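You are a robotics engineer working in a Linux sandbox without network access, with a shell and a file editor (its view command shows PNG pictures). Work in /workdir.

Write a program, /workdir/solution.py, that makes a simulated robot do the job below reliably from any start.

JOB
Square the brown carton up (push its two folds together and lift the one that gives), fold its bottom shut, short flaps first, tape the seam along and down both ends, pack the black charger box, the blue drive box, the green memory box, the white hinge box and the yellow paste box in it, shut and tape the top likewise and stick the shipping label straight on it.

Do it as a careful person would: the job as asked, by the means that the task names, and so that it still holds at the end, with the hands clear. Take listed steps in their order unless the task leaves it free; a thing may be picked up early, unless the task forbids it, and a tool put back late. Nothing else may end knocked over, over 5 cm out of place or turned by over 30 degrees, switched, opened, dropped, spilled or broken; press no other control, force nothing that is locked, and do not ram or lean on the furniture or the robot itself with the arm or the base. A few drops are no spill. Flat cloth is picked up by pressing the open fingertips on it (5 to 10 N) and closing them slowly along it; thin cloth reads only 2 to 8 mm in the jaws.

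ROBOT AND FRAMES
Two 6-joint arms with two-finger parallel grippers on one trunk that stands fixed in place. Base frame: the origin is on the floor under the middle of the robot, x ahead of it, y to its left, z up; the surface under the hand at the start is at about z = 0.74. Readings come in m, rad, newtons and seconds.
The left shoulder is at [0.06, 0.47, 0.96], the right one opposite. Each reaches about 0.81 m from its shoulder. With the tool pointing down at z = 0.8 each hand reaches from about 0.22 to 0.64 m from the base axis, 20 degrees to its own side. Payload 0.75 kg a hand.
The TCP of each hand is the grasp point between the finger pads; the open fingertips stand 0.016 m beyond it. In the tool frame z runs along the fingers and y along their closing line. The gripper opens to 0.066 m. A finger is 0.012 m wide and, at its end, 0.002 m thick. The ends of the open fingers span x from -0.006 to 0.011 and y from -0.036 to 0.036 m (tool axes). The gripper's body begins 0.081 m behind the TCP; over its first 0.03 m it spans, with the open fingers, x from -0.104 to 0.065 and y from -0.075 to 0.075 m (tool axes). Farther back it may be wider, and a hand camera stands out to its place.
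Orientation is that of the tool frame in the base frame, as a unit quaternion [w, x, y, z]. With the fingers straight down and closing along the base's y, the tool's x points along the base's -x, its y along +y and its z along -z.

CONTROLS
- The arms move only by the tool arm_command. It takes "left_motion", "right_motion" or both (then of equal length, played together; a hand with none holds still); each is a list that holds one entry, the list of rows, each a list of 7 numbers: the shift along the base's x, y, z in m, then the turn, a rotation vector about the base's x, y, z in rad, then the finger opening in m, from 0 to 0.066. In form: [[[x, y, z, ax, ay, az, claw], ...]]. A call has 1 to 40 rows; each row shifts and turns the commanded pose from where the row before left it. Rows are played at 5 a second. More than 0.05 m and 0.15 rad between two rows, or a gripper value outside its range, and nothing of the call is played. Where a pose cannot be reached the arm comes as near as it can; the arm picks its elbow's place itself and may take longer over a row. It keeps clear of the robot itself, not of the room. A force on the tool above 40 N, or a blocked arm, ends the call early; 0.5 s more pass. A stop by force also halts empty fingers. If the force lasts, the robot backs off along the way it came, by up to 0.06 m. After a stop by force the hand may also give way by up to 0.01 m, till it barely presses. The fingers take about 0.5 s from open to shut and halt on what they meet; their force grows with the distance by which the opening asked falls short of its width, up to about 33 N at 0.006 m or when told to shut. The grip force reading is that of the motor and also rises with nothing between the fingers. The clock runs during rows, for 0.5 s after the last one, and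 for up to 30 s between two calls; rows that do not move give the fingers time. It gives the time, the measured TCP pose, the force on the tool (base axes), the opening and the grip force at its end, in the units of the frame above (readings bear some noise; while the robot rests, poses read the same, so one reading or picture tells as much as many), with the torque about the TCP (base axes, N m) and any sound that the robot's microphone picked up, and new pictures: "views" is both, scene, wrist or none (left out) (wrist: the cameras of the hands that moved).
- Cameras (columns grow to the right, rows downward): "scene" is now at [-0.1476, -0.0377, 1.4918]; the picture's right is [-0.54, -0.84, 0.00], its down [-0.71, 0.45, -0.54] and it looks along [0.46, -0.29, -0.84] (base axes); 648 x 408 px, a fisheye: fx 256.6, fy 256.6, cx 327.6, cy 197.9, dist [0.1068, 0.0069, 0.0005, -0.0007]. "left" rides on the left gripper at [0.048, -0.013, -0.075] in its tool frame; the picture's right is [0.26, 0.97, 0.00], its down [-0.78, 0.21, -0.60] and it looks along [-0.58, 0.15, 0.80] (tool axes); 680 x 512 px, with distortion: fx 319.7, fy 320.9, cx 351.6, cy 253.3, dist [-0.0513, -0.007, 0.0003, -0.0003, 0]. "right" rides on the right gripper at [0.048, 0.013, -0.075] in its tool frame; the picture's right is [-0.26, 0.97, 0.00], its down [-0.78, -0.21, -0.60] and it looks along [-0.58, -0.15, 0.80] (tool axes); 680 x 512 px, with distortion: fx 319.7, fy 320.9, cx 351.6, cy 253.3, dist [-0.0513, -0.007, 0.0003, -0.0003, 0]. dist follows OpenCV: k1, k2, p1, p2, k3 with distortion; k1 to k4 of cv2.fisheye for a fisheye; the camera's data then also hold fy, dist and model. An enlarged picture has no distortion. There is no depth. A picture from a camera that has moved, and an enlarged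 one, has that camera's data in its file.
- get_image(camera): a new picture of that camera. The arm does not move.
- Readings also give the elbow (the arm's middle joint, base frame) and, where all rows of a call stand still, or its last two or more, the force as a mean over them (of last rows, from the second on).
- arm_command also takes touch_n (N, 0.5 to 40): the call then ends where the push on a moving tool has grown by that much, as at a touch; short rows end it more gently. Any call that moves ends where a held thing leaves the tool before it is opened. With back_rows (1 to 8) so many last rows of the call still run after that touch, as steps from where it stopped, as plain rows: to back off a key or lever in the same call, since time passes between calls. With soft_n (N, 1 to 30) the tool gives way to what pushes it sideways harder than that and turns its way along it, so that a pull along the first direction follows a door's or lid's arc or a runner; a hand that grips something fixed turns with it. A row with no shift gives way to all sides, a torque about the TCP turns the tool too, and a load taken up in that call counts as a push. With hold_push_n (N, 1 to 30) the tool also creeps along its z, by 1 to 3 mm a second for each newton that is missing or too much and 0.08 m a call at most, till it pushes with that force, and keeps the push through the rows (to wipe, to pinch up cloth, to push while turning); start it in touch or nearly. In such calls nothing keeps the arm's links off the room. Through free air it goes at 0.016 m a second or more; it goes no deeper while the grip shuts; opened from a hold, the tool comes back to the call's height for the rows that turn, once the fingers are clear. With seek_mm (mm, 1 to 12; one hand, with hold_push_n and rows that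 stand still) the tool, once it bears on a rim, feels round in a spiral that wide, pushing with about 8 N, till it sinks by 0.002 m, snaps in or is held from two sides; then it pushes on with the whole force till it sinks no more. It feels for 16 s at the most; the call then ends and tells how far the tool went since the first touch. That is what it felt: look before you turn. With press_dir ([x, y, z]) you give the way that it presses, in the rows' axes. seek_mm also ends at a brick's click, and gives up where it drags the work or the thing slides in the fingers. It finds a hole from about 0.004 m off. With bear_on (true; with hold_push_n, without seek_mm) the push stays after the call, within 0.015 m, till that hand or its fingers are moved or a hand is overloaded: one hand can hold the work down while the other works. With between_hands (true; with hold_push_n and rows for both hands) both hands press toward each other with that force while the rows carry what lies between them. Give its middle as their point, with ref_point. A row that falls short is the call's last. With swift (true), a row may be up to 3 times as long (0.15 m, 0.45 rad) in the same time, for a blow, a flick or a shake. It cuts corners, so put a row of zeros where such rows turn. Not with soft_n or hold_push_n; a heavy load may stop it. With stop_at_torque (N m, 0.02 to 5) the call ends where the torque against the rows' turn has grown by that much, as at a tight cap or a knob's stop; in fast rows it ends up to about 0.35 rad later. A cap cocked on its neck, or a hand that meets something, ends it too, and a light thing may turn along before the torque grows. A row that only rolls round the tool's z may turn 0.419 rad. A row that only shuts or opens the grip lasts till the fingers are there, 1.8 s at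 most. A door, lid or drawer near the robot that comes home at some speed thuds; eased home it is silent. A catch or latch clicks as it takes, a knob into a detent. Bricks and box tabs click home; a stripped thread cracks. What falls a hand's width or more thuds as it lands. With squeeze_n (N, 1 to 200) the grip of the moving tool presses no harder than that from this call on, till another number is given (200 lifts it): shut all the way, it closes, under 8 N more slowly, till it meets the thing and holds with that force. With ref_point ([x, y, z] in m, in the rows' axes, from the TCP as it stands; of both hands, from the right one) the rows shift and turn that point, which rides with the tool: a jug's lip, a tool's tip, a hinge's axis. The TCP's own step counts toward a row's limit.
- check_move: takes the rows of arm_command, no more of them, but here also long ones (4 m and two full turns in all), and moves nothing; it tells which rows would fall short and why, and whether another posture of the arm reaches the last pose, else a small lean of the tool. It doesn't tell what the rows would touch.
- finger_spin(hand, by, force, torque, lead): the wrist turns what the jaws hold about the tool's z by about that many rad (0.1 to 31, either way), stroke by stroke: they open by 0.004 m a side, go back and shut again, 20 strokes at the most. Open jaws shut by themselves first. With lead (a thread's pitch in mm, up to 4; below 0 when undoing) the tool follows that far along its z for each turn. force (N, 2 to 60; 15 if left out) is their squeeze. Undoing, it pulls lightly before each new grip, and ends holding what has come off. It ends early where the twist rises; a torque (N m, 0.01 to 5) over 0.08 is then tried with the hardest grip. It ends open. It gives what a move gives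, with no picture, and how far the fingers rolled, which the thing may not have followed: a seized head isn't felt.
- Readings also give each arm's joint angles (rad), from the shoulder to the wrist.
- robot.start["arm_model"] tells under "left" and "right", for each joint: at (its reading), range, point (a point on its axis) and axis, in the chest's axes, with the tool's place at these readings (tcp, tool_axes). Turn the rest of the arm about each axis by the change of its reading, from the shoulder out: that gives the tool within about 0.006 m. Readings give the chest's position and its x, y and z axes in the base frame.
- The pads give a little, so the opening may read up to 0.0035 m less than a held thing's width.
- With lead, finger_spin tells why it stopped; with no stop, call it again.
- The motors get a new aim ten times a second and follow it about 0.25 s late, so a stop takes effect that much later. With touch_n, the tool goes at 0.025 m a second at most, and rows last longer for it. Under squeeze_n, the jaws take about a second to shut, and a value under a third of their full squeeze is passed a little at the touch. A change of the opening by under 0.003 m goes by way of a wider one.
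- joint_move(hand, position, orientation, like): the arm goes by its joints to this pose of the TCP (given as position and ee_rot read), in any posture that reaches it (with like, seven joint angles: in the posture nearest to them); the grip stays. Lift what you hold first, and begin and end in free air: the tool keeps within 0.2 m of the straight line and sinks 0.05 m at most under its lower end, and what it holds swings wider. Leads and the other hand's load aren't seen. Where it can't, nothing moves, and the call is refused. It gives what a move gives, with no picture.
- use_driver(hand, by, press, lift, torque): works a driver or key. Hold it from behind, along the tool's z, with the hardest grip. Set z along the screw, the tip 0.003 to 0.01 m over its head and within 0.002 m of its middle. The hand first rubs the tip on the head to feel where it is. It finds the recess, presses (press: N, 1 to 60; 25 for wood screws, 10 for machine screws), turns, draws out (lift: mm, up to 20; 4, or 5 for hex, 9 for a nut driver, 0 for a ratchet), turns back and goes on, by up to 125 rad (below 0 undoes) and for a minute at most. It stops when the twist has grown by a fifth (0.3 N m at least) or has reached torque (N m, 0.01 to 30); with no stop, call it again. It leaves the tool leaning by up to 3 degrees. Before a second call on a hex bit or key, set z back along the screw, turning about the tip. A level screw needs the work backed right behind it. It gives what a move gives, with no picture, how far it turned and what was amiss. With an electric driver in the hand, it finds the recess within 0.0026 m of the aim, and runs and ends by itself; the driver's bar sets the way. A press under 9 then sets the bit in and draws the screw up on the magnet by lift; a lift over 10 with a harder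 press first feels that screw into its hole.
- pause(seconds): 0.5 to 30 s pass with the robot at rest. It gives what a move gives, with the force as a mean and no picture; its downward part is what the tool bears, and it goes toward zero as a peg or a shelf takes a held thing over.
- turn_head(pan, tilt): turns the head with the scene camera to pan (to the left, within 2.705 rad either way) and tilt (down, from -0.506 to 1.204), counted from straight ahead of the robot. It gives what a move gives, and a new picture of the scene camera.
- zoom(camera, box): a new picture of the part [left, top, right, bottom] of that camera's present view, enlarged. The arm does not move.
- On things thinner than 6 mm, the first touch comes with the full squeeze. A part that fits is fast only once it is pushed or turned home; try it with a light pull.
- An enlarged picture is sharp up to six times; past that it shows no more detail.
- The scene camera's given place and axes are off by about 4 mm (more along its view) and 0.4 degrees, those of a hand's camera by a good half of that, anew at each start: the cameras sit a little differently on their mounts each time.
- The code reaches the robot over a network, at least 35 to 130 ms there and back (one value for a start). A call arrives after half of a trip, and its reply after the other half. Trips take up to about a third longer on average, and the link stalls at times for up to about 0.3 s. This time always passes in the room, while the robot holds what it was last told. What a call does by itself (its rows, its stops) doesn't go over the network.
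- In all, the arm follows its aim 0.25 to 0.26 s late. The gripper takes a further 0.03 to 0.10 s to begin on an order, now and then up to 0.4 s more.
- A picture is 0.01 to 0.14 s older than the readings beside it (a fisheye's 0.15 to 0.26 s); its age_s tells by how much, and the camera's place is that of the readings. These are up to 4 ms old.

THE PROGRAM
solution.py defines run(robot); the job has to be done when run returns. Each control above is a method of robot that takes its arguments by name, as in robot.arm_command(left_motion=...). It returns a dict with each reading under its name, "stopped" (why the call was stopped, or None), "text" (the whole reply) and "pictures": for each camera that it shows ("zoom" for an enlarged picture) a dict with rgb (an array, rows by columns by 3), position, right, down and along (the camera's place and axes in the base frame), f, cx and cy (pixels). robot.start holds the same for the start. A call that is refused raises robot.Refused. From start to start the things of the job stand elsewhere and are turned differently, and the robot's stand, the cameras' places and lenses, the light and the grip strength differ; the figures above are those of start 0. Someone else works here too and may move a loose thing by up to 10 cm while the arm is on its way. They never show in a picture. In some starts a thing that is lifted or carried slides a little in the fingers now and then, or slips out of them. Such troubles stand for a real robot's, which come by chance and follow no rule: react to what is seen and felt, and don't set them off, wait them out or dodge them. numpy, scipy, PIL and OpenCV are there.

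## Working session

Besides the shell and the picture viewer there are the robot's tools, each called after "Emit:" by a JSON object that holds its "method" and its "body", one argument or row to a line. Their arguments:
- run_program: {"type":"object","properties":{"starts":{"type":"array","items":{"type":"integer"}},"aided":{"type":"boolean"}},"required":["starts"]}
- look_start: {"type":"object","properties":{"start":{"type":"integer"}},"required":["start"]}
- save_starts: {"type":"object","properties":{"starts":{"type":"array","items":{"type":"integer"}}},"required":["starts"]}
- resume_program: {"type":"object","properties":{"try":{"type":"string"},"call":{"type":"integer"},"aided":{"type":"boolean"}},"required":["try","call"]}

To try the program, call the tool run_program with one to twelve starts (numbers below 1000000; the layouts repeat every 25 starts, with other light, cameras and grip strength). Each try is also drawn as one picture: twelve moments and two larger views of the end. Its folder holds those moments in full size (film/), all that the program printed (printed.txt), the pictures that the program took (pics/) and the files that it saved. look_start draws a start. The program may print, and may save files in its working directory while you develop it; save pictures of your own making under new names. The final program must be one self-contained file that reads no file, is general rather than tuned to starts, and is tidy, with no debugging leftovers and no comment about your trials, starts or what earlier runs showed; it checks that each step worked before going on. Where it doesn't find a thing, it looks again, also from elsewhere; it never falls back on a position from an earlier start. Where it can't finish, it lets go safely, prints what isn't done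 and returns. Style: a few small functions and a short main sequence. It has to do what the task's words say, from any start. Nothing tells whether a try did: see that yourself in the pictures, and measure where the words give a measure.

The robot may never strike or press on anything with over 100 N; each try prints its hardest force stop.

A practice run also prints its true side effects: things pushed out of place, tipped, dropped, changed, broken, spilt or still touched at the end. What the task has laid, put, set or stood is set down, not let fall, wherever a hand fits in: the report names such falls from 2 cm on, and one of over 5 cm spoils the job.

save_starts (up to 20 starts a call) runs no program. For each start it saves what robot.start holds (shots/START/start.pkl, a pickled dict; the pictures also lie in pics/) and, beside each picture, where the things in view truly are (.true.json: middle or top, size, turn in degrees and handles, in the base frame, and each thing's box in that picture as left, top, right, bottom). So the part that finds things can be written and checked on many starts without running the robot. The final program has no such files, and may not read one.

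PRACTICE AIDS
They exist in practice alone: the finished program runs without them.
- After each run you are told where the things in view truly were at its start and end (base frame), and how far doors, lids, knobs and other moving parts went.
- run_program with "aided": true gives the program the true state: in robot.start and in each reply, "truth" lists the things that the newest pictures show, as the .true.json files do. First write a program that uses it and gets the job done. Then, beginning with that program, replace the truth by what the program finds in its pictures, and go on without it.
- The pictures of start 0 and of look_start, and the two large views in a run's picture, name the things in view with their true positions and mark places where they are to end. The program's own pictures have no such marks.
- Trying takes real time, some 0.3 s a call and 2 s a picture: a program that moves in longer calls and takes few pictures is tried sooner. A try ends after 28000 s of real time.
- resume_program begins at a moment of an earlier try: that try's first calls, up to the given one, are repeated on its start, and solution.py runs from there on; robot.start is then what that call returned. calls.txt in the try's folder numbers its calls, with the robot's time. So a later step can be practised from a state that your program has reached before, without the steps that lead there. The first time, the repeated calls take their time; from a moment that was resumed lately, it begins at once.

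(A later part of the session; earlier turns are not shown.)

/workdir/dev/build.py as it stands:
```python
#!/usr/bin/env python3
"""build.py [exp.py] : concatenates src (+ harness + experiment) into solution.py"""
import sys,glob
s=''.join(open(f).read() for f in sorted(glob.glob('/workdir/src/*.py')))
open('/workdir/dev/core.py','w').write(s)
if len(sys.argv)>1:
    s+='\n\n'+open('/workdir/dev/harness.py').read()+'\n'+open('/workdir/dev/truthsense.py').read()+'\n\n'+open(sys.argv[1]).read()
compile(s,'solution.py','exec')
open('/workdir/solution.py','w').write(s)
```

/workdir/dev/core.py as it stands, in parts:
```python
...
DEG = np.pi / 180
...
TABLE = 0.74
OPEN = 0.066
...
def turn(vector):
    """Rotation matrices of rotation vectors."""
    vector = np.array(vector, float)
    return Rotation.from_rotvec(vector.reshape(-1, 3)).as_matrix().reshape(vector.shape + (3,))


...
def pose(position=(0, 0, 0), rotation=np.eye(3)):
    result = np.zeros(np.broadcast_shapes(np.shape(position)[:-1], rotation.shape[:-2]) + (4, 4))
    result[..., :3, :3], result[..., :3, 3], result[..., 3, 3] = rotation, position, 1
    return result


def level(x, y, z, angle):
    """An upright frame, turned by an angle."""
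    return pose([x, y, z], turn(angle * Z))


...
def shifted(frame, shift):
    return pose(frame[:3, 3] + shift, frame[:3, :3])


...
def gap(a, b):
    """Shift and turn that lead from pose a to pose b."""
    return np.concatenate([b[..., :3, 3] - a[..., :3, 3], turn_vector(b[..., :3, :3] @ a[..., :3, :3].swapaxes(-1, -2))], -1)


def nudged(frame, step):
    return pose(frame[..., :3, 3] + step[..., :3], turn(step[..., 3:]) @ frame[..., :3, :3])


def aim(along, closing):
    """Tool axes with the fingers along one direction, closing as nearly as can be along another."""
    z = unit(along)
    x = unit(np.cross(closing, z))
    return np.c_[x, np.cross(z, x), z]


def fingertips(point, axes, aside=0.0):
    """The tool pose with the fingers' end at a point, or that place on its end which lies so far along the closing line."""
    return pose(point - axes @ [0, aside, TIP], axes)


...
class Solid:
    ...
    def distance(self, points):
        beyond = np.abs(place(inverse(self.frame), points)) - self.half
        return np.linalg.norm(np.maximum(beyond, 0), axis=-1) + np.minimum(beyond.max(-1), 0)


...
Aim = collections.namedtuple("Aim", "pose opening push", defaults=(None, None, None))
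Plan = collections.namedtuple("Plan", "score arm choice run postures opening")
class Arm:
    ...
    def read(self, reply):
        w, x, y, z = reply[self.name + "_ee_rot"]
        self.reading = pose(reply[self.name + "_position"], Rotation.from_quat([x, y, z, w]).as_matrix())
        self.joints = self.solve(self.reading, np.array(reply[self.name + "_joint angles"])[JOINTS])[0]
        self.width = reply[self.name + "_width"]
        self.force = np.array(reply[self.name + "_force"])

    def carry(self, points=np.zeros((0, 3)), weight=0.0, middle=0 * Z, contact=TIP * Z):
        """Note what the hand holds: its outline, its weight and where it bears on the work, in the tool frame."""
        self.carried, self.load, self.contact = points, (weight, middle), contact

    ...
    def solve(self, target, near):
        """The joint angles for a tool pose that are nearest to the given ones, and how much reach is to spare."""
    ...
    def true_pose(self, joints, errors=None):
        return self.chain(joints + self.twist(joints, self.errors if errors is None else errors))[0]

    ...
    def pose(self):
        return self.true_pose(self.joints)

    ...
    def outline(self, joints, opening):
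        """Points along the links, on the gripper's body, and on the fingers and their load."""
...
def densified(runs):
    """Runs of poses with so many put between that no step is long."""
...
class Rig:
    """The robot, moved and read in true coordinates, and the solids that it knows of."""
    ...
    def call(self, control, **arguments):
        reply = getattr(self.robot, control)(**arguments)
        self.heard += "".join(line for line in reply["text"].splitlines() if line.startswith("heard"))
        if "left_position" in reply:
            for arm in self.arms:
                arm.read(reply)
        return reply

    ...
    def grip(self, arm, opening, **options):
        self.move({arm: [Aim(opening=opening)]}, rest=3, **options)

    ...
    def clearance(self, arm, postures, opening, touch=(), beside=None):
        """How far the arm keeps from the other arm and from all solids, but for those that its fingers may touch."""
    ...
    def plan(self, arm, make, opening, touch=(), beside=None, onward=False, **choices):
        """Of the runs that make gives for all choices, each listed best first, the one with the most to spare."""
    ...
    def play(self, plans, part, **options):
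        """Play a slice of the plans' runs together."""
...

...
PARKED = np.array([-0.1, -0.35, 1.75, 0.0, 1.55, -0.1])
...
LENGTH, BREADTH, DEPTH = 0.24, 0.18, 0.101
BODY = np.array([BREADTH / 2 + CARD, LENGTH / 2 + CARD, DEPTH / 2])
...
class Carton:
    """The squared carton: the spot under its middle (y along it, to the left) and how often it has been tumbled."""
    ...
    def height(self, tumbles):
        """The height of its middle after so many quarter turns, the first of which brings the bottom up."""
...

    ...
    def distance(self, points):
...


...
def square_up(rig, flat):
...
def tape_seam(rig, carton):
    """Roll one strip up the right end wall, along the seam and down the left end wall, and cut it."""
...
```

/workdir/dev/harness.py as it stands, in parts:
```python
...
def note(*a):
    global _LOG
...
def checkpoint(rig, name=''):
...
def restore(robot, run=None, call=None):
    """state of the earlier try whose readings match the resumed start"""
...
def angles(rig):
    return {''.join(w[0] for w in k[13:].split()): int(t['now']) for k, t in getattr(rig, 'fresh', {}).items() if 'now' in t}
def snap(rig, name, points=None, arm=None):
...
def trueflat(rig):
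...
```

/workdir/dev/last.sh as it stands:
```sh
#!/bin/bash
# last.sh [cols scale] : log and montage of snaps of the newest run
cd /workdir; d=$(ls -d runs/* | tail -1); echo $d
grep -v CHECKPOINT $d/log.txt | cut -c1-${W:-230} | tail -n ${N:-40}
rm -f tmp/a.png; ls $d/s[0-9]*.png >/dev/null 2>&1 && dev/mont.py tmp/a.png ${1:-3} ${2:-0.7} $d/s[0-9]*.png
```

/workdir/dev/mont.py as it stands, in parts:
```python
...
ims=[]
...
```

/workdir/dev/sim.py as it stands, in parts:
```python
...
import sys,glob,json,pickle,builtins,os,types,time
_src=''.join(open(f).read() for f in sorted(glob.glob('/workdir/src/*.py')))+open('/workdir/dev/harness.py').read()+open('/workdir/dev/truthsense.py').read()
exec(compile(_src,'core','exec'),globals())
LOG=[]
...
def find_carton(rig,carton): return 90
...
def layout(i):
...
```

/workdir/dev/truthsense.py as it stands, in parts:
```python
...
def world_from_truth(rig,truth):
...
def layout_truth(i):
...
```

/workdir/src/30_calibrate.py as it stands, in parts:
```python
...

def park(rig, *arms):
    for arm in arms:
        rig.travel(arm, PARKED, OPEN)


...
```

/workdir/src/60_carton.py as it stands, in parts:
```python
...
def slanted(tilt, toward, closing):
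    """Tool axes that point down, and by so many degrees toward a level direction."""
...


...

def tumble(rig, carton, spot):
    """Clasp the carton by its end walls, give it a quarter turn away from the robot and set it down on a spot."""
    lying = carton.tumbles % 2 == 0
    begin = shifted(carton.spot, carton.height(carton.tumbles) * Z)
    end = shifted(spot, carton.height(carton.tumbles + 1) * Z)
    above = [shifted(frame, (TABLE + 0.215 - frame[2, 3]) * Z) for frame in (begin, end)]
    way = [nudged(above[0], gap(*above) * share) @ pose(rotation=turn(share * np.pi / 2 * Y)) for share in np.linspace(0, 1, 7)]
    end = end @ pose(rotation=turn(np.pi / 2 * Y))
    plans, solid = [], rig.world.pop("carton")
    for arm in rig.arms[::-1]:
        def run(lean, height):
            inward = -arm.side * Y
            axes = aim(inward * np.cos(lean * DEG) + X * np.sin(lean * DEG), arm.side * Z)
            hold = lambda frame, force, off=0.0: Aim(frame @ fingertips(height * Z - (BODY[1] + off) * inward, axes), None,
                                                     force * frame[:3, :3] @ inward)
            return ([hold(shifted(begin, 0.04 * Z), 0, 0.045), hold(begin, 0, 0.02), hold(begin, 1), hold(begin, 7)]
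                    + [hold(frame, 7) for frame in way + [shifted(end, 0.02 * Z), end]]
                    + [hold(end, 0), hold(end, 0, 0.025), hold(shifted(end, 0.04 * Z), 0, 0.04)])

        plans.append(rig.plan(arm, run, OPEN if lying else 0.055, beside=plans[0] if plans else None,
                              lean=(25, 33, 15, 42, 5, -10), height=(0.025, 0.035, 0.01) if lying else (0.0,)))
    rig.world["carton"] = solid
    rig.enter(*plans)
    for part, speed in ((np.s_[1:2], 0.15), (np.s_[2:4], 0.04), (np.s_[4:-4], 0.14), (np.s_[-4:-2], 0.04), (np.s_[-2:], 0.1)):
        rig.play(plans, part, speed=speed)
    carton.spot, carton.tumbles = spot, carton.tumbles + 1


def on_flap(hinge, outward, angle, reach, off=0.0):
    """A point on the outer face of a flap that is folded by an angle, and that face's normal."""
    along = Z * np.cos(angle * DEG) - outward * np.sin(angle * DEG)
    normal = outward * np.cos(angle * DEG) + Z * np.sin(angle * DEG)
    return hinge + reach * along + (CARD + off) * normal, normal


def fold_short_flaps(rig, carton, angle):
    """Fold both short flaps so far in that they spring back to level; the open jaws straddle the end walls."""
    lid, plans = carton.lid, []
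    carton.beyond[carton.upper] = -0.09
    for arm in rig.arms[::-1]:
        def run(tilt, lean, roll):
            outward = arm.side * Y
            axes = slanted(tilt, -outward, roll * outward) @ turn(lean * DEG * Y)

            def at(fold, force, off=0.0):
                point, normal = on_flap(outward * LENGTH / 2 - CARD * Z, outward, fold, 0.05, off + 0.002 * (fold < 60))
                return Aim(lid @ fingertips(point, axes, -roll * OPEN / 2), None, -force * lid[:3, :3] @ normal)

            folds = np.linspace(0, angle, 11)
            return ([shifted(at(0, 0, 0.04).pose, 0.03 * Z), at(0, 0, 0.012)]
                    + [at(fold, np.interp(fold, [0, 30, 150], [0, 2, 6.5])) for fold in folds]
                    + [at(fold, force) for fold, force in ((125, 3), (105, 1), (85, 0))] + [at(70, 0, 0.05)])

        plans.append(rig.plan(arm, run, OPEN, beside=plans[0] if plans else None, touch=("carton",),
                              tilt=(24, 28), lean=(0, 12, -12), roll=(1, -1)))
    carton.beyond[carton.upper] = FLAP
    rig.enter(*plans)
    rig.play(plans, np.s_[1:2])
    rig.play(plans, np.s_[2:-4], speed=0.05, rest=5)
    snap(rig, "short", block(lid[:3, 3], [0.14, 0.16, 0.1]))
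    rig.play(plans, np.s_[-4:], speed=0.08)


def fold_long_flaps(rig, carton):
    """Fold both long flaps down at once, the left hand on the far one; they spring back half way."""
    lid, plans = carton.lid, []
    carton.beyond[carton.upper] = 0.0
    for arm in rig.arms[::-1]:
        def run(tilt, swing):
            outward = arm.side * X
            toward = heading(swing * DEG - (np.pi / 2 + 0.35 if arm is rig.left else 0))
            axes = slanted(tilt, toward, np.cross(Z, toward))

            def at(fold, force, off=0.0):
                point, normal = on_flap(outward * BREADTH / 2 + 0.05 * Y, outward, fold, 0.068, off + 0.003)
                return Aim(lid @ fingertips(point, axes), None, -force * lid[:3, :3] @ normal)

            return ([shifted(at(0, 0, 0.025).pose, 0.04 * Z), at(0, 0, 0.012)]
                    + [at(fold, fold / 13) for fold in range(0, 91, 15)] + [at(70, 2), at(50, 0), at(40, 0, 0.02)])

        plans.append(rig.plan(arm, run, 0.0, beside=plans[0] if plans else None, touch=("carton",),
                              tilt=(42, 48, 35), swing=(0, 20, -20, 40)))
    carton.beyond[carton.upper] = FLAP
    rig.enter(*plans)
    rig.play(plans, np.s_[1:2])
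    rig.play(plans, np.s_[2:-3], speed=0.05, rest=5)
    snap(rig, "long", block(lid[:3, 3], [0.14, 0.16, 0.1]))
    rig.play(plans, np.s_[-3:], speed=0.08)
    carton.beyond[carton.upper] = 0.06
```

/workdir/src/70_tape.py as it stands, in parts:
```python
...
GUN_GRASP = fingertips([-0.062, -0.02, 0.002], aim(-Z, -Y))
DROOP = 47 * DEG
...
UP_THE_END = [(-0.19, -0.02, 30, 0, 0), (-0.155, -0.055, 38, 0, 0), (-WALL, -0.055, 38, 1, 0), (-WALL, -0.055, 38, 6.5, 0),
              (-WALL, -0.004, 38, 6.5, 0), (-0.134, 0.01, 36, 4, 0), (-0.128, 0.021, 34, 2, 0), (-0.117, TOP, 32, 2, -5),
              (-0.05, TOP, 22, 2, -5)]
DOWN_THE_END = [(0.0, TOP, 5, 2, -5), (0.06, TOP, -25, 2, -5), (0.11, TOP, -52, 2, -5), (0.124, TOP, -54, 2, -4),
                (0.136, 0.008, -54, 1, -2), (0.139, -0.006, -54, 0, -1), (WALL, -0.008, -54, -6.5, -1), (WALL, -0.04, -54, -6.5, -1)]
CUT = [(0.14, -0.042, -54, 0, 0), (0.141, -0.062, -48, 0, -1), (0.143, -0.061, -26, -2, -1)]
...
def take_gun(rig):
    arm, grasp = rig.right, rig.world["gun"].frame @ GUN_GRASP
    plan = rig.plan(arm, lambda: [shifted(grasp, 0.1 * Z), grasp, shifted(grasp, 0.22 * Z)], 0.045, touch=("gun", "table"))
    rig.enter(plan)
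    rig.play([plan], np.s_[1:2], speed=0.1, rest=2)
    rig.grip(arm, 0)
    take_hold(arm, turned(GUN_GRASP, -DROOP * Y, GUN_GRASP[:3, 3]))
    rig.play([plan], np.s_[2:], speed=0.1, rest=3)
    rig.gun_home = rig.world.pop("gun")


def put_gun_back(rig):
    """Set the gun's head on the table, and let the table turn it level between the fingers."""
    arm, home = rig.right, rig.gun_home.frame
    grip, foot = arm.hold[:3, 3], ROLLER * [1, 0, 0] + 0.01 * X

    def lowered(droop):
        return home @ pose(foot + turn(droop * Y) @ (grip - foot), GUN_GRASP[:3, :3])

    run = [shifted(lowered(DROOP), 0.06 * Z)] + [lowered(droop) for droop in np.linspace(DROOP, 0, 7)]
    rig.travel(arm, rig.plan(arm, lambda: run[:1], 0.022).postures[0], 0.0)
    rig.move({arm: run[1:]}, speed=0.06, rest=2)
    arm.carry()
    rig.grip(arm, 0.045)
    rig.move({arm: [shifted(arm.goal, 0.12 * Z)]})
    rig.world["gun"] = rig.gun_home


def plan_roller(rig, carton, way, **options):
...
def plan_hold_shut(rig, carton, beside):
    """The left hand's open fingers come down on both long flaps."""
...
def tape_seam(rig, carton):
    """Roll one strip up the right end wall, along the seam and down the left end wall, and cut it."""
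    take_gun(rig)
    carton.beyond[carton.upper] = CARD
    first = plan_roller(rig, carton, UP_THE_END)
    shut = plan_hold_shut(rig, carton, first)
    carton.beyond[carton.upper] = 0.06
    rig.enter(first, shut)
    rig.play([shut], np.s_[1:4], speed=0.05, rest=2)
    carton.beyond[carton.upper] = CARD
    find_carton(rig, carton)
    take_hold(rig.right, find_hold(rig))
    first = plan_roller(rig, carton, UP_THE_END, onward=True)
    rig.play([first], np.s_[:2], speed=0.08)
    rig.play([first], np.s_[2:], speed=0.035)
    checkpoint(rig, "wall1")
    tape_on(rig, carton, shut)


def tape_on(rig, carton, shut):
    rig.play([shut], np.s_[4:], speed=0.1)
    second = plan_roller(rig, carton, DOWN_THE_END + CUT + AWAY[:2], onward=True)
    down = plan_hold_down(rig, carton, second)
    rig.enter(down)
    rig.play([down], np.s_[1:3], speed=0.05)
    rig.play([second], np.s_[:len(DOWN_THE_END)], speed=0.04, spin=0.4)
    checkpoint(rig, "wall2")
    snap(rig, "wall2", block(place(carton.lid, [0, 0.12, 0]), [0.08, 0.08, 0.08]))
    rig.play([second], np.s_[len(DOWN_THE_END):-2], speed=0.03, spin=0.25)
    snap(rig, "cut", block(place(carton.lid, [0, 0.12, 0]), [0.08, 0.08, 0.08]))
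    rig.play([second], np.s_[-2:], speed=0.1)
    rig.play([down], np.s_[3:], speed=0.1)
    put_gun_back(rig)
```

```bash
cd /workdir; cat >> dev/sim.py <<'E'
_plan=Rig.plan
def _why(self,arm,make,opening,touch=(),beside=None,onward=False,**ch):
    p=_plan(self,arm,make,opening,touch,beside,onward,**ch); q=p.postures
    R={'q%d'%(j+1):np.minimum(q[:,j]-arm.limits[0,j],arm.limits[1,j]-q[:,j])/0.25 for j in range(6)}
    R['jump']=np.r_[0.8-np.abs(np.diff(q,axis=0)).max(-1),1]/0.25
    poses=densified(np.array([[arm.goal]*onward+[a.pose for a in p.run if a.pose is not None]]))[0]
    R['reach']=(15*arm.solve(poses,q[0])[1]-0.05)/0.25
    links,body,ends=arm.outline(q,opening); n=len(q)
    for k,s in self.world.items():
        R['link/'+k]=(s.distance(links).reshape(n,-1).min(1)-0.04)/0.025; R['body/'+k]=s.distance(body).reshape(n,-1).min(1)/0.025
        if k not in touch: R['end/'+k]=s.distance(ends).reshape(n,-1).min(1)/0.025
    c=self.clearance(arm,q,opening,touch,beside)/0.025
    k=min(R,key=lambda k:R[k].min()); why='%s@%.0f%%'%(k,100*R[k].argmin()/len(R[k])) if R[k].min()<c+1e-6 else 'other'
    LOG[-1]=LOG[-1]+(why,); return p
Rig.plan=_why
def report(v=False):
    out=[]
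    for a in LOG:
        if a[0]=='plan' and (v or a[3]<0.3): out.append('%s %s %.2f %s %s'%(a[1].split('.')[0],a[2][0],a[3],list(a[4].values()) if v else '',a[5] if a[3]<0.6 else ''))
        if a[0]=='way' and a[3]<0.01: out.append('way %s %d %.3f'%a[1:4])
        if a[0]=='ROW' and str(a[1:2]+a[3:]) not in out: out.append(str(a[1:2]+a[3:]))
    LOG.clear(); return out
def lenient():
    def enter(self,*plans):
        for p in plans:
            a=p.arm; a.plan=a.joints=p.postures[0]; a.goal=a.command=a.true_pose(a.plan); a.opening=p.opening
    Rig.enter=enter; Rig.travel=lambda self,a,q,o:(setattr(a,'plan',q),setattr(a,'goal',a.true_pose(q)))
E
python3 - <<'E'
s=open('/workdir/src/60_carton.py').read()
a=s.index('def tumble('); b=s.index('def on_flap(')
s=s[:a]+'''def tumble(rig, carton, spot):
    """Clasp the carton by its end walls, give it a quarter turn away from the robot and set it down on a spot.

    The left hand's open fingers turn it; the right hand's shut fingers are its pivot."""
    begin = shifted(carton.spot, carton.height(carton.tumbles) * Z)
    end = shifted(spot, carton.height(carton.tumbles + 1) * Z)
    above = [shifted(frame, (TABLE + 0.215 - frame[2, 3]) * Z) for frame in (begin, end)]
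    # Each stage: where the carton's middle is, how far it has turned, the squeeze, and how far off the fingers are.
    stages = ([(shifted(begin, 0.04 * Z), 0, 0, 0.045), (begin, 0, 0, 0.02), (begin, 0, 1, 0), (begin, 0, 7, 0)]
              + [(nudged(above[0], gap(*above) * share), share, 7, 0) for share in np.linspace(0, 1, 7)]
              + [(shifted(end, 0.02 * Z), 1, 7, 0), (end, 1, 7, 0), (end, 1, 0, 0), (end, 1, 0, 0.025), (shifted(end, 0.04 * Z), 1, 0, 0.04)])
    grasp = 0.02 * Z if carton.tumbles % 2 == 0 else 0 * Z

    def clasp(side, axes):
        spins = [turn(share * np.pi / 2 * Y) for _, share, _, _ in stages]
        return [Aim(frame @ fingertips(spin @ grasp + side * (BODY[1] + off) * Y, axes(spin)), None, -side * force * frame[:3, 1])
                for (frame, _, force, off), spin in zip(stages, spins)]

    def pivot(lean, round_):
        return clasp(-1, lambda spin: turn(round_ * DEG * Y) @ slanted(90 - lean, Y, -X))

    def turner(lean):
        return clasp(1, lambda spin: spin @ aim(X * np.sin(lean * DEG) - Y * np.cos(lean * DEG), Z))

    solid = rig.world.pop("carton")
    plans = [rig.plan(rig.right, pivot, 0.0, lean=(35, 43, 25), round_=(-45, -20, -70, 0))]
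    plans.append(rig.plan(rig.left, turner, 0.06, beside=plans[0], lean=(25, 33, 15, 42, 5, -10)))
    rig.world["carton"] = solid
    rig.enter(*plans)
    for part, speed in ((np.s_[1:2], 0.15), (np.s_[2:4], 0.04), (np.s_[4:-4], 0.14), (np.s_[-4:-2], 0.04), (np.s_[-2:], 0.1)):
        rig.play(plans, part, speed=speed)
    carton.spot, carton.tumbles = spot, carton.tumbles + 1


'''+s[b:]
open('/workdir/src/60_carton.py','w').write(s)
E
cat > tmp/t1.py <<'E'
import sys; sys.path.insert(0,'/workdir/dev')
from sim import *
lenient()
for y,d in ((-0.12,130),(-0.16,125),(-0.2,120),(-0.25,118)):
    rig=layout(19); flat=trueflat(rig); t=time.time()
    c=rig.world['carton']=Carton(flat)
    spot=level(0.43,y,TABLE,(d-90)*DEG)
    tumble(rig,c,spot); fold_short_flaps(rig,c,150); fold_long_flaps(rig,c); tape_seam(rig,c)
    print(y,d,round(time.time()-t),round(rig.t),*report(True),sep=' | ')
E
python3 tmp/t1.py
```

```text
-0.12 | 130 | 10 | 88 | tumble r 0.91 [35, -45]  | tumble l 0.59 [25] body/blue drive box@7% | fold_short_flaps r 0.85 [24, 12, 1]  | fold_short_flaps l 0.92 [24, 0, 1]  | fold_long_flaps r 0.43 [48, 20] other | fold_long_flaps l 0.54 [48, 0] body/carton@69% | take_gun r 0.33 [] q6@0% | plan_roller r 0.90 []  | plan_hold_shut l 0.96 [45, 0.06]  | plan_roller r 1.00 []  | plan_roller r -4.93 [] q4@54% | plan_hold_down l 0.73 [55, -45, 0.075, 0.06, 0]  | ('right', 'tape_on') | put_gun_back r 0.19 [] q6@0%
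-0.16 | 125 | 6 | 88 | tumble r 0.91 [35, -45]  | tumble l 0.59 [25] body/blue drive box@7% | fold_short_flaps r 0.93 [24, 12, 1]  | fold_short_flaps l 0.93 [24, 0, 1]  | fold_long_flaps r 0.43 [48, 20] other | fold_long_flaps l 0.54 [48, 0] body/carton@69% | take_gun r 0.32 [] q6@0% | plan_roller r 0.90 []  | plan_hold_shut l 0.97 [45, 0.06]  | plan_roller r 1.00 []  | plan_roller r -4.94 [] q4@54% | plan_hold_down l 0.74 [55, -45, 0.075, 0.06, 0]  | ('right', 'tape_on') | put_gun_back r 0.19 [] q6@0%
-0.2 | 120 | 6 | 88 | tumble r 0.91 [35, -45]  | tumble l 0.59 [25] body/blue drive box@7% | fold_short_flaps r 0.93 [24, 12, 1]  | fold_short_flaps l 0.90 [28, 0, 1]  | fold_long_flaps r 0.56 [48, 20] body/carton@69% | fold_long_flaps l -0.33 [48, 20] reach@0% | take_gun r 0.33 [] q6@0% | plan_roller r 0.91 []  | plan_hold_shut l 0.95 [45, 0.08]  | plan_roller r 1.00 []  | plan_roller r -4.91 [] q4@54% | plan_hold_down l 0.60 [55, -45, 0.065, 0.1, 0]  | ('right', 'tape_on') | put_gun_back r 0.19 [] q6@0%
-0.25 | 118 | 5 | 88 | tumble r 0.91 [35, -45]  | tumble l 0.46 [15] other | fold_short_flaps r 0.93 [24, 12, 1]  | fold_short_flaps l -1.48 [28, 0, 1] reach@42% | ('left', 'fold_short_flaps') | fold_long_flaps r 0.84 [42, 20]  | fold_long_flaps l -2.79 [48, 20] reach@0% | ('left', 'fold_long_flaps') | take_gun r 0.32 [] q6@0% | plan_roller r 0.90 []  | plan_hold_shut l 0.61 [52, 0.08]  | plan_roller r 1.00 []  | plan_roller r -4.85 [] q4@50% | plan_hold_down l 0.22 [55, -30, 0.075, 0.1, -90] other | ('right', 'tape_on') | put_gun_back r 0.19 [] q6@0%
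```

```bash
cd /workdir; python3 - <<'E'
s=open('/workdir/src/60_carton.py').read()
s=s.replace("outward * BREADTH / 2 + 0.05 * Y","outward * BREADTH / 2 + 0.075 * Y").replace("tilt=(42, 48, 35), swing=(0, 20, -20, 40)))","tilt=(42, 35, 52, 62), swing=(0, 20, -20, 40)))")
open('/workdir/src/60_carton.py','w').write(s)
s=open('/workdir/src/70_tape.py').read()
s=s.replace('''    arm, grasp = rig.right, rig.world["gun"].frame @ GUN_GRASP
    plan = rig.plan(arm, lambda: [shifted(grasp, 0.1 * Z), grasp, shifted(grasp, 0.22 * Z)], 0.045, touch=("gun", "table"))
''','''    arm, grasp = rig.right, rig.world["gun"].frame @ GUN_GRASP
    run = lambda twist: [shifted(grasp, up * Z) @ level(0, 0, 0, twist * DEG) for up in (0.1, 0, 0.22)]
    plan = rig.plan(arm, run, 0.045, touch=("gun", "table"), twist=(0, 4, -4, 8, -8))
''')
a=s.index("    def lowered(droop):"); b=s.index("    arm.carry()\n    rig.grip(arm, 0.045)")
s=s[:a]+'''    def run(twist):
        lowered = [home @ level(0, 0, 0, twist * DEG) @ pose(foot + turn(droop * Y) @ (grip - foot), GUN_GRASP[:3, :3])
                   for droop in np.linspace(DROOP, 0, 7)]
        return [shifted(lowered[0], 0.06 * Z)] + lowered

    arm.carried, outline = arm.carried[:0], arm.carried
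    plan = rig.plan(arm, run, 0.022, touch=("table",), twist=(0, 4, -4, 8, -8))
    arm.carried = outline
    rig.enter(plan)
    rig.play([plan], np.s_[1:], speed=0.06, rest=2)
'''+s[b:]
s=s.replace('''    first = plan_roller(rig, carton, UP_THE_END)
    shut = plan_hold_shut(rig, carton, first)
''','''    first = plan_roller(rig, carton, UP_THE_END + DOWN_THE_END + CUT, beside=rig.parked)
    shut = plan_hold_shut(rig, carton, first._replace(postures=first.postures[:15]))
''').replace("beside=rig.parked","beside=Plan(0, rig.left, None, None, PARKED, OPEN)")
open('/workdir/src/70_tape.py','w').write(s)
E
sed -i 's/for y,d in .*/for x,y,d in ((0.43,-0.16,125),(0.43,-0.21,122),(0.43,-0.21,115),(0.37,-0.24,125),(0.36,-0.16,130)):/; s/level(0.43,y/level(x,y/; s/print(y,d/print(x,y,d/' tmp/t1.py; python3 tmp/t1.py
```

```text
0.43 | -0.16 | 125 | 6 | 88 | tumble r 0.91 [35, -45]  | tumble l 0.59 [25] body/blue drive box@7% | fold_short_flaps r 0.93 [24, 12, 1]  | fold_short_flaps l 0.93 [24, 0, 1]  | fold_long_flaps r 0.65 [62, 0]  | fold_long_flaps l 0.91 [42, 0]  | take_gun r 0.63 [-8]  | plan_roller r -0.05 [] reach@76% | plan_hold_shut l 0.97 [45, 0.06]  | plan_roller r 1.00 []  | plan_roller r -1.58 [] other | plan_hold_down l 0.74 [55, -45, 0.075, 0.06, 0]  | ('right', 'tape_on') | put_gun_back r 0.60 [8] 
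0.43 | -0.21 | 122 | 6 | 88 | tumble r 0.91 [35, -45]  | tumble l 0.59 [25] body/blue drive box@7% | fold_short_flaps r 0.93 [24, 12, 1]  | fold_short_flaps l 0.51 [28, 12, 1] reach@42% | fold_long_flaps r 0.70 [52, 0]  | fold_long_flaps l 0.80 [62, 0]  | take_gun r 0.63 [-8]  | plan_roller r 0.88 []  | plan_hold_shut l 0.88 [45, 0.08]  | plan_roller r 1.00 []  | plan_roller r -1.62 [] other | plan_hold_down l 0.63 [55, -45, 0.075, 0.1, 0]  | put_gun_back r 0.60 [8] 
0.43 | -0.21 | 115 | 6 | 88 | tumble r 0.91 [35, -45]  | tumble l 0.59 [25] body/blue drive box@7% | fold_short_flaps r 0.93 [24, 12, 1]  | fold_short_flaps l 0.50 [28, -12, 1] reach@42% | fold_long_flaps r 0.33 [62, 20] body/carton@69% | fold_long_flaps l 0.77 [62, 20]  | take_gun r 0.60 [-8] body/gun@30% | plan_roller r -0.57 [] reach@76% | plan_hold_shut l 0.93 [45, 0.08]  | plan_roller r 1.00 []  | plan_roller r -1.68 [] other | plan_hold_down l 0.23 [55, -30, 0.075, 0.1, -90] other | ('right', 'tape_on') | put_gun_back r 0.60 [8] 
0.37 | -0.24 | 125 | 5 | 88 | tumble r 0.88 [35, -45]  | tumble l 0.59 [25] body/blue drive box@7% | fold_short_flaps r 0.93 [24, 12, 1]  | fold_short_flaps l 0.64 [28, 12, 1]  | fold_long_flaps r 0.70 [52, 0]  | fold_long_flaps l 0.84 [52, 0]  | take_gun r 0.63 [-8]  | plan_roller r 0.87 []  | plan_hold_shut l 0.88 [52, 0.06]  | plan_roller r 1.00 []  | plan_roller r -1.60 [] other | plan_hold_down l 0.71 [55, -45, 0.075, 0.08, 0]  | put_gun_back r 0.61 [8] 
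0.36 | -0.16 | 130 | 6 | 88 | tumble r 0.91 [35, -45]  | tumble l 0.59 [25] body/blue drive box@7% | fold_short_flaps r 0.93 [24, 12, 1]  | fold_short_flaps l 0.90 [24, 0, 1]  | fold_long_flaps r 0.65 [62, 0]  | fold_long_flaps l 0.91 [42, 0]  | take_gun r 0.63 [-8]  | plan_roller r 0.87 []  | plan_hold_shut l 0.97 [45, 0.06]  | plan_roller r 1.00 []  | plan_roller r -1.61 [] other | plan_hold_down l 0.74 [45, -60, 0.065, 0.06, -90]  | put_gun_back r 0.61 [8] 
```

```bash
cd /workdir; python3 - <<'E'
s=open('/workdir/src/70_tape.py').read()
s=s.replace("beside=Plan(0, rig.left, None, None, PARKED, OPEN)","beside=parked(rig.left)").replace("AWAY[:2], onward=True)","AWAY[:2], onward=True, beside=parked(rig.left))")
s=s.replace('''    checkpoint(rig, "wall1")''','''    rig.shut = shut
    checkpoint(rig, "wall1")''')
open('/workdir/src/70_tape.py','w').write(s)
s=open('/workdir/src/30_calibrate.py').read()
s=s.replace('''def park(rig, *arms):''','''def parked(arm):
    return Plan(1, arm, {}, [], PARKED[None], OPEN)


def park(rig, *arms):''')
open('/workdir/src/30_calibrate.py','w').write(s)
E
cat > dev/e.py <<'E'
def run(robot):
    rig=restore(robot,'030_start19',35); L,R=rig.arms
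    rig.truth={**layout_truth(19),**rig.truth}; world_from_truth(rig,rig.truth)
    c=square_up(rig,trueflat(rig)); find_carton(rig,c); checkpoint(rig,'square')
    tumble(rig,c,level(0.43,-0.2,TABLE,33*DEG)); find_carton(rig,c); checkpoint(rig,'up')
    fold_short_flaps(rig,c,150); find_carton(rig,c); checkpoint(rig,'short')
    fold_long_flaps(rig,c); find_carton(rig,c); checkpoint(rig,'long')
    tape_seam(rig,c); find_carton(rig,c); checkpoint(rig,'taped')
E
cat > dev/dry.py <<'E'
#!/usr/bin/env python3
"""dry run of dev/e.py on the kinematic stand-in"""
import sys,os; sys.path.insert(0,'/workdir/dev'); os.makedirs('/workdir/tmp/dry',exist_ok=True); os.chdir('/workdir/tmp/dry')
import sim
exec(compile(open('/workdir/dev/e.py').read(),'e.py','exec'),sim.__dict__)
try: sim.run(sim.types.SimpleNamespace(start={})); print('dry ok')
finally: print(*sim.report('-v' in sys.argv),sep=' | ')
E
python3 dev/build.py dev/e.py && python3 dev/dry.py
```

```text
dry ok
way right 1 -0.020 | way left 0 -0.028 | way left 0 0.001
```

```bash
cd /workdir; python3 - <<'E'
s=open('/workdir/src/60_carton.py').read()
s=s.replace("((125, 3), (105, 1), (85, 0))] + [at(70, 0, 0.05)])","((125, 3), (105, 1), (85, 0))] + [at(85, 0).pose @ pose(-0.15 * Z)])")
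s=s.replace("[at(70, 2), at(50, 0), at(40, 0, 0.02)])","[at(70, 2), at(50, 0), at(45, 0, 0.01).pose @ pose(-0.07 * Z)])")
open('/workdir/src/60_carton.py','w').write(s)
E
python3 dev/build.py dev/e.py && python3 dev/dry.py
```

```text
dry ok
```

Emit:
{"method": "resume_program", "body": {
  "try": "030_start19",
  "call": 35,
  "aided": true
}}

```text
start 19: the program crashed; ended at 170 s after 32 calls; force stops 1, the hardest at 42 N; side effects: sp carton front bottom is still touched; sp carton back bottom is still touched; picture: runs/045_start19/film.png
truly, at the start (base frame, m): brown carton middle [0.46, -0.025, 0.742], turned -90.0 degrees; black charger box middle [0.313, 0.214, 0.758], turned -87.0 degrees; brown carton inside top [0.415, -0.025, 0.833], turned -90.0 degrees; blue drive box middle [0.425, 0.274, 0.751], turned 50.0 degrees; green memory box middle [0.642, 0.118, 0.749], turned -72.0 degrees; white hinge box middle [0.668, -0.095, 0.754], turned 164.0 degrees; yellow paste box middle [0.648, -0.287, 0.751], turned -82.0 degrees; shipping label middle [0.558, 0.25, 0.815], turned -90.0 degrees; brown carton back bottom flap middle [0.364, -0.205, 0.752], turned to 0.0 degrees (shut 90.0, open 0.0); label feeder middle [0.581, 0.25, 0.777], turned -90.0 degrees; brown carton back wall middle [0.46, -0.205, 0.752], turned to 178.0 degrees (shut 90.0, open 0.0); brown carton front bottom flap middle [0.364, -0.025, 0.742], turned to 0.0 degrees (shut 90.0, open 0.0); brown carton left bottom flap middle [0.368, 0.005, 0.749], turned to 0.0 degrees (shut 90.0, open 0.0); lithium cell middle [0.396, 0.393, 0.755], turned 90.0 degrees; lithium cell middle [0.434, 0.393, 0.755], turned -90.0 degrees; brown carton left wall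 middle [0.46, 0.005, 0.749], turned to 2.0 degrees (shut 90.0, open 0.0)
truly, at the end (base frame, m): brown carton middle [0.395, -0.228, 0.881], turned -56.0 degrees; black charger box middle [0.313, 0.214, 0.758], turned -87.0 degrees; brown carton inside top [0.472, -0.177, 0.926], turned -56.0 degrees; blue drive box middle [0.425, 0.274, 0.751], turned 50.0 degrees; green memory box middle [0.642, 0.118, 0.749], turned -72.0 degrees; white hinge box middle [0.668, -0.095, 0.754], turned 164.0 degrees; yellow paste box middle [0.648, -0.287, 0.751], turned -82.0 degrees; shipping label middle [0.558, 0.25, 0.815], turned -90.0 degrees; brown carton front bottom flap middle [0.401, -0.224, 0.977], turned to 8.8 degrees (shut 90.0, open 0.0); brown carton back bottom flap middle [0.545, -0.13, 0.977], turned to 6.6 degrees (shut 90.0, open 0.0); brown carton left bottom flap middle [0.43, -0.113, 0.937], turned to 78.7 degrees (shut 90.0, open 0.0); brown carton back wall middle [0.549, -0.127, 0.881], turned to 90.6 degrees (shut 90.0, open 0.0); brown carton left wall middle [0.405, -0.076, 0.881], turned to 89.4 degrees (shut 90.0, open 0.0); brown carton right bottom flap middle [0.515, -0.241, 0.937], turned to 78.5 degrees (shut 90.0, open 0.0); brown carton front top flap middle [0.393, -0.229, 0.785], turned to -2.7 degrees (shut 90.0, open 0.0); brown carton back top flap middle [0.543, -0.131, 0.785], turned to 8.4 degrees (shut 90.0, open 0.0)
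truly, parts that move: brown carton back bottom flap turns from 90 (shut) to 0 (open) degrees: 0 at the start, 0 to 8.7 on the way, 6.6 at the end; brown carton back wall turns from 90 (shut) to 0 (open) degrees: 178 at the start, 45 to 178 on the way, 90.6 at the end; brown carton front bottom flap turns from 90 (shut) to 0 (open) degrees: 0 at the start, 0 to 10.5 on the way, 8.8 at the end; brown carton left bottom flap turns from 90 (shut) to 0 (open) degrees: 0 at the start, 0 to 143.3 on the way, 78.7 at the end; brown carton left wall turns from 90 (shut) to 0 (open) degrees: 2 at the start, 2 to 135 on the way, 89.4 at the end; brown carton back top flap turns from 90 (shut) to 0 (open) degrees: 0 at the start, 0 to 9.8 on the way, 8.4 at the end; brown carton front top flap turns from 90 (shut) to 0 (open) degrees: 0 at the start, -2.8 to 0.3 on the way, -2.7 at the end; brown carton left top flap turns from 90 (shut) to 0 (open) degrees: 0 at the start, 0 to 0 on the way, -0 at the end
ck square 46
ck up 54
ck short 61
Traceback (most recent call last):
  File "solution.py", line 1153, in run
    fold_long_flaps(rig,c); find_carton(rig,c); checkpoint(rig,'long')
    ~~~~~~~~~~~~~~~^^^^^^^
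  File "solution.py", line 881, in fold_long_flaps
    rig.play(plans, np.s_[2:-3], speed=0.05, rest=5)
    ~~~~~~~~^^^^^^^^^^^^^^^^^^^^^^^^^^^^^^^^^^^^^^^^
  File "solution.py", line 483, in play
    self.move({plan.arm: plan.run[part] for plan in plans}, **options)
    ~~~~~~~~~^^^^^^^^^^^^^^^^^^^^^^^^^^^^^^^^^^^^^^^^^^^^^^^^^^^^^^^^^
  File "solution.py", line 398, in move
    raise Failed(f"a move was cut short ({reply['stopped'] or 'out of reach'})")
<run_path>.Failed: a move was cut short (stopped in row 11 (right hand): the force on the tool passed its limit at 42 N (the readings are from after the stop); the commanded pose is now the measured one)
```

```bash
cd /workdir; W=200 N=52 dev/last.sh 3 0.6
```

```text
runs/045_start19
[35] way left 0 0.0569 0.025
[36] t54  L p[0.441 0.123 0.843] e[ 0  0 -1] r0.3 F[-4  2  0] w4.9  
[36] way right 0 0.047 0.025
[37] t57  R p[ 0.44  -0.324  0.859] e[ 0 -1  0] r0.2 F[1 0 1] w30.0  
[38] t58  L p[0.443 0.115 0.766] e[1 2 0] r0.3 F[-4  3  1] w4.9  R p[ 0.439 -0.322  0.771] e[-1  0 -1] r0.3 F[2 0 2] w30.0  
[39] t60  L p[0.443 0.114 0.752] e[1 1 7] r0.6 F[-8  9 12] w4.8  R p[ 0.44  -0.323  0.756] e[0 0 6] r0.1 F[-8 -5 14] w30.0  
[40] t63  L p[0.444 0.106 0.754] e[3 4 1] r0.1 F[-1 21  7] w3.1  R p[ 0.438 -0.316  0.765] e[-2 -1  0] r0.8 F[ -3 -19   2] w32.4  
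[41] t71  L p[0.446 0.107 0.752] e[ 4  5 -1] r0.4 F[-1  6  5] w3.5 [ 0.5  0.8  1.5  0.9  0.8 -0.3] R p[ 0.44  -0.165  0.94 ] e[0 4 7] r1.6 F[-1 -5 12] w29.8 [0.6 0.4 1.5 0.4 1.1 0.5] 
[42] t74  L p[0.443 0.263 0.954] e[2 1 0] r0.3 F[ 3 -1 -1] w4.8  
[43] t77  R p[ 0.445 -0.022  0.89 ] e[ 5 -6  4] r0.6 F[-6 -9 10] w30.3  
[44] t93  L p[0.443 0.264 0.955] e[1 1 1] r0.4 F[2 0 0] w4.8 [ 0.2  0.3  1.7  0.7  1.2 -0.2] R p[ 0.446 -0.021  0.89 ] e[ 6 -4  4] r0.6 F[-3 -5  9] w30.2 [0.8 0.8 1.  0.3 1.2 0.8] {'seconds': 16}
[45] t97  R p[ 0.44  -0.182  0.969] e[0 0 0] r0.3 F[4 3 0] w30.1 [0.5 0.3 1.5 0.4 1.2 0.5] 
[46] snap carton0 ([0.46, -0.039, 0.742], -89.0, 0, [0.24, 0.101, 0.004]) {'rw': 90, 'bw': 89, 'rbf': 0, 'bbf': 0, 'rtf': 0, 'btf': 0, 'lw': 90}
[46] box [ 0.46  -0.039  0.834] [-0.02  1.    0.  ] [ 1.    0.02 -0.  ] 90.2
[46] carton off [ -0.006 -13.686] 1.1458 h 0.2495 wall 90.2
[46] plan tumble.<locals>.pivot right 0.9246 {'lean': 35, 'round_': -45}
[46] plan tumble.<locals>.turner left 0.5522 {'lean': 25}
[46] way right 1 0.0266 0.025
[47] t104  R p[ 0.457 -0.218  0.9  ] e[0 2 0] r0.4 F[1 1 2] w0.0 [ 0.2  0.3  2.2 -1.2 -0.8 -0.2] 
[47] way left 1 0.0426 0.025
[48] t112  L p[0.451 0.144 0.894] e[1 0 0] r0.3 F[1 0 1] w60.5 [ 0.4  0.6  2.1 -0.6 -1.3 -1.3] 
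[49] t113  L p[0.451 0.119 0.855] e[1 0 1] r0.1 F[-1  1  3] w60.5  R p[ 0.455 -0.195  0.86 ] e[-2  0  0] r0.2 F[-4 -2  2] w0.0  
[50] t114  L p[0.454 0.102 0.854] e[4 3 1] r0.9 F[-2 13  4] w60.5  R p[ 0.458 -0.178  0.861] e[ 2 -3  1] r0.5 F[ -4 -12   4] w0.0  
[51] t120  L p[ 0.37  -0.072  0.904] e[-1  2 -4] r1.0 F[-4  5  2] w60.5 [ 1.   0.6  1.7  0.4 -0.3 -0.2] R p[ 0.518 -0.311  0.909] e[ 2 -4  1] r0.6 F[ 5 -7  1] w0.0 [-0.1  0.6  1.5 -1.9 -1.5  0.1] 
[52] t123  L p[ 0.369 -0.072  0.883] e[-2  1 -5] r0.7 F[-1  2  1] w60.5  R p[ 0.516 -0.313  0.886] e[ 1 -6 -2] r0.7 F[0 0 0] w0.0  
[53] t124  L p[ 0.352 -0.039  0.927] e[ 2  1 -1] r0.2 F[ 2 -4 -2] w60.5  R p[ 0.537 -0.339  0.928] e[-1  1  0] r0.5 F[ 0  1 -3] w0.0  
[54] snap carton1 ([0.353, -0.252, 0.881], -57.0, 90, [0.24, 0.101, 0.004]) {'rbf': 0, 'lbf': 0, 'rw': 90, 'lw': 90, 'rtf': 0, 'ltf': 0, 'bbf': 0, 'bw': 89}
[54] box [ 0.43  -0.202  0.881] [-0.541  0.841  0.   ] [-0. -0. -1.] 90.6
[54] carton off [-0.336 -1.595] -0.2648 h -0.5 wall 90.6
[54] plan fold_short_flaps.<locals>.run right 0.8515 {'tilt': 24, 'lean': 12, 'roll': 1}
[54] plan fold_short_flaps.<locals>.run left 0.8615 {'tilt': 28, 'lean': 0, 'roll': 1}
[54] way right 0 0.0396 0.025
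[55] t134  R p[ 0.536 -0.373  1.011] e[0 0 1] r0.4 F[ 1  0 -2] w65.7 [-0.   0.4  1.2  0.5  1.5  2.7] 
[55] way left 5 0.0298 0.025
[56] t140  L p[ 0.321 -0.032  1.008] e[1 0 1] r0.4 F[-3  5 -1] w66.1 [1.1 0.4 1.3 0.  1.  1.7] 
[57] t140  L p[ 0.335 -0.055  0.979] e[-1  0  2] r0.5 F[-3  5 -1] w66.1  R p[ 0.52  -0.348  0.981] e[-1  2  1] r0.4 F[6 1 0] w65.7  
[58] t147  L p[ 0.359 -0.093  0.882] e[-1  0 -3] r0.4 F[ 6 -9  0] w66.1 [1.1 0.8 1.  0.  0.8 1.7] R p[ 0.496 -0.314  0.887] e[ 0 -3 -1] r0.5 F[-7  4  0] w65.7 [0.1 0.4 1.6 0.6 1.1 2.6] 
[59] snap short ([0.352, -0.252, 0.881], -57.0, 90, [0.24, 0.101, 0.004]) {'lw': 89, 'rw': 89, 'lbf': 143, 'rbf': 143, 'ltf': 0, 'rtf': 0, 'bw': 90, 'bbf': 0}
[60] t151  L p[ 0.336 -0.052  1.067] e[2 0 0] r0.6 F[ 0  0 -2] w66.1 [1.1 0.5 0.9 0.  1.3 1.7] R p[ 0.489 -0.362  1.074] e[-1 -2  3] r0.3 F[-6  0 -3] w65.7 [0.  0.3 1.2 0.5 1.6 2.7] 
[61] snap carton1 ([0.352, -0.252, 0.881], -57.0, 90, [0.24, 0.101, 0.004]) {'rbf': 78, 'lbf': 78, 'lw': 89, 'fbf': 0, 'rw': 89, 'bbf': 0, 'bw': 90, 'ltf': 0}
[61] box [ 0.43  -0.203  0.881] [-0.541  0.841  0.   ] [-0. -0. -1.] 89.5
[61] carton off [-0.064 -1.453] 0.0 h -0.5 wall 89.5
[61] plan fold_long_flaps.<locals>.run right 0.9268 {'tilt': 42, 'swing': 0}
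[61] plan fold_long_flaps.<locals>.run left 0.6388 {'tilt': 62, 'swing': 0}
[61] way right 1 0.0308 0.025
[62] t158  R p[ 0.279 -0.211  1.052] e[1 0 0] r0.3 F[2 3 2] w0.0 [ 1.  -0.5  2.2 -0.4  0.8  0.8] 
[62] way left 0 0.0103 0.0073
[63] t164  L p[ 0.489 -0.06   1.046] e[ 1  0 -2] r0.5 F[-2  1  0] w0.0 [ 0.7  0.6  1.  -2.2 -0.7  2.1] 
[64] t165  L p[ 0.48  -0.066  1.007] e[3 1 0] r0.3 F[1 1 2] w0.0  R p[ 0.288 -0.205  1.013] e[-1 -1  1] r0.2 F[1 0 2] w0.0  
[65] t168  L p[ 0.496 -0.055  1.   ] e[91 59 54] r8.2 F[1 4 0] w0.0 [ 0.7  0.6  1.2 -2.  -0.5  1.9] R p[ 0.346 -0.17   1.005] e[-15 -12  55] r1.6 F[-1 -1  1] w0.0 [ 0.9 -0.2  2.1 -0.4  0.5  0.8]  stop
[66] t169  L p[ 0.496 -0.055  1.   ] e[91 59 54] r8.2 F[1 2 0] w0.0 [ 0.7  0.6  1.2 -2.  -0.5  1.9] R p[ 0.346 -0.17   1.005] e[0 0 0] r0.2 F[-2 -1  0] w0.0 [ 0.9 -0.2  2.1 -0.4  0.5  0.8] 
[67] t170  L p[ 0.499 -0.052  1.001] e[3 3 0] r0.5 F[3 0 0] w0.0 [ 0.7  0.6  1.2 -2.  -0.5  1.9] R p[ 0.346 -0.17   1.005] e[0 0 0] r0.1 F[-1 -2  1] w0.0 [ 0.9 -0.2  2.1 -0.4  0.5  0.8] 
```

View /workdir/tmp/a.png

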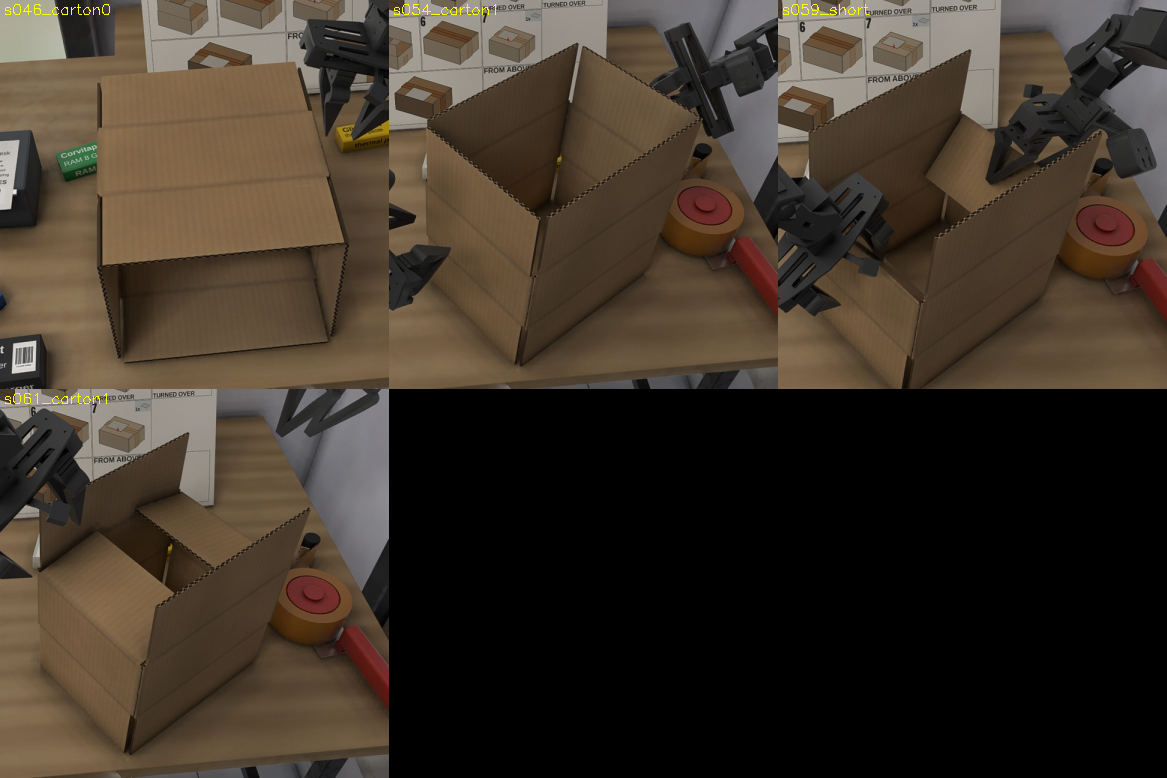

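```bash
cd /workdir; python3 - <<'E'
s=open('/workdir/src/60_carton.py').read()
s=s.replace('''    rig.play(plans, np.s_[2:-4], speed=0.05, rest=5)
''','''    rig.play(plans, np.s_[2:-4], speed=0.05)
    rig.call("pause", seconds=20)
''')
s=s.replace('''    rig.play(plans, np.s_[2:-3], speed=0.05, rest=5)
''','''    for k in (2,4,5,6): rig.play(plans, np.s_[k:k+1+(k==2)], speed=0.05)
    rig.play(plans, np.s_[7:-3], speed=0.05)
    rig.call("pause", seconds=8)
''')
open('/workdir/src/60_carton.py','w').write(s)
s=open('/workdir/dev/harness.py').read()
s=s.replace("int(t['now'])","t['now']")
open('/workdir/dev/harness.py','w').write(s)
E
cat > dev/e.py <<'E'
def main(robot):
    rig=restore(robot,'045_start19',54); L,R=rig.arms; c=rig.world['carton']
    fold_short_flaps(rig,c,149); find_carton(rig,c); checkpoint(rig,'short')
    fold_long_flaps(rig,c); find_carton(rig,c); checkpoint(rig,'long')
    tape_seam(rig,c); find_carton(rig,c); checkpoint(rig,'taped')
E
cat >> dev/truthsense.py <<'E'
def run(robot):
    try: main(robot)
    except Exception as e:
        note(traceback.format_exc()); print('ERR',str(e)[:120],[f.name for f in traceback.extract_tb(e.__traceback__)][1:])
E
sed -i 's/sim.run(/sim.main(/' dev/dry.py
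python3 dev/build.py dev/e.py && python3 dev/dry.py
```

```text
dry ok
```

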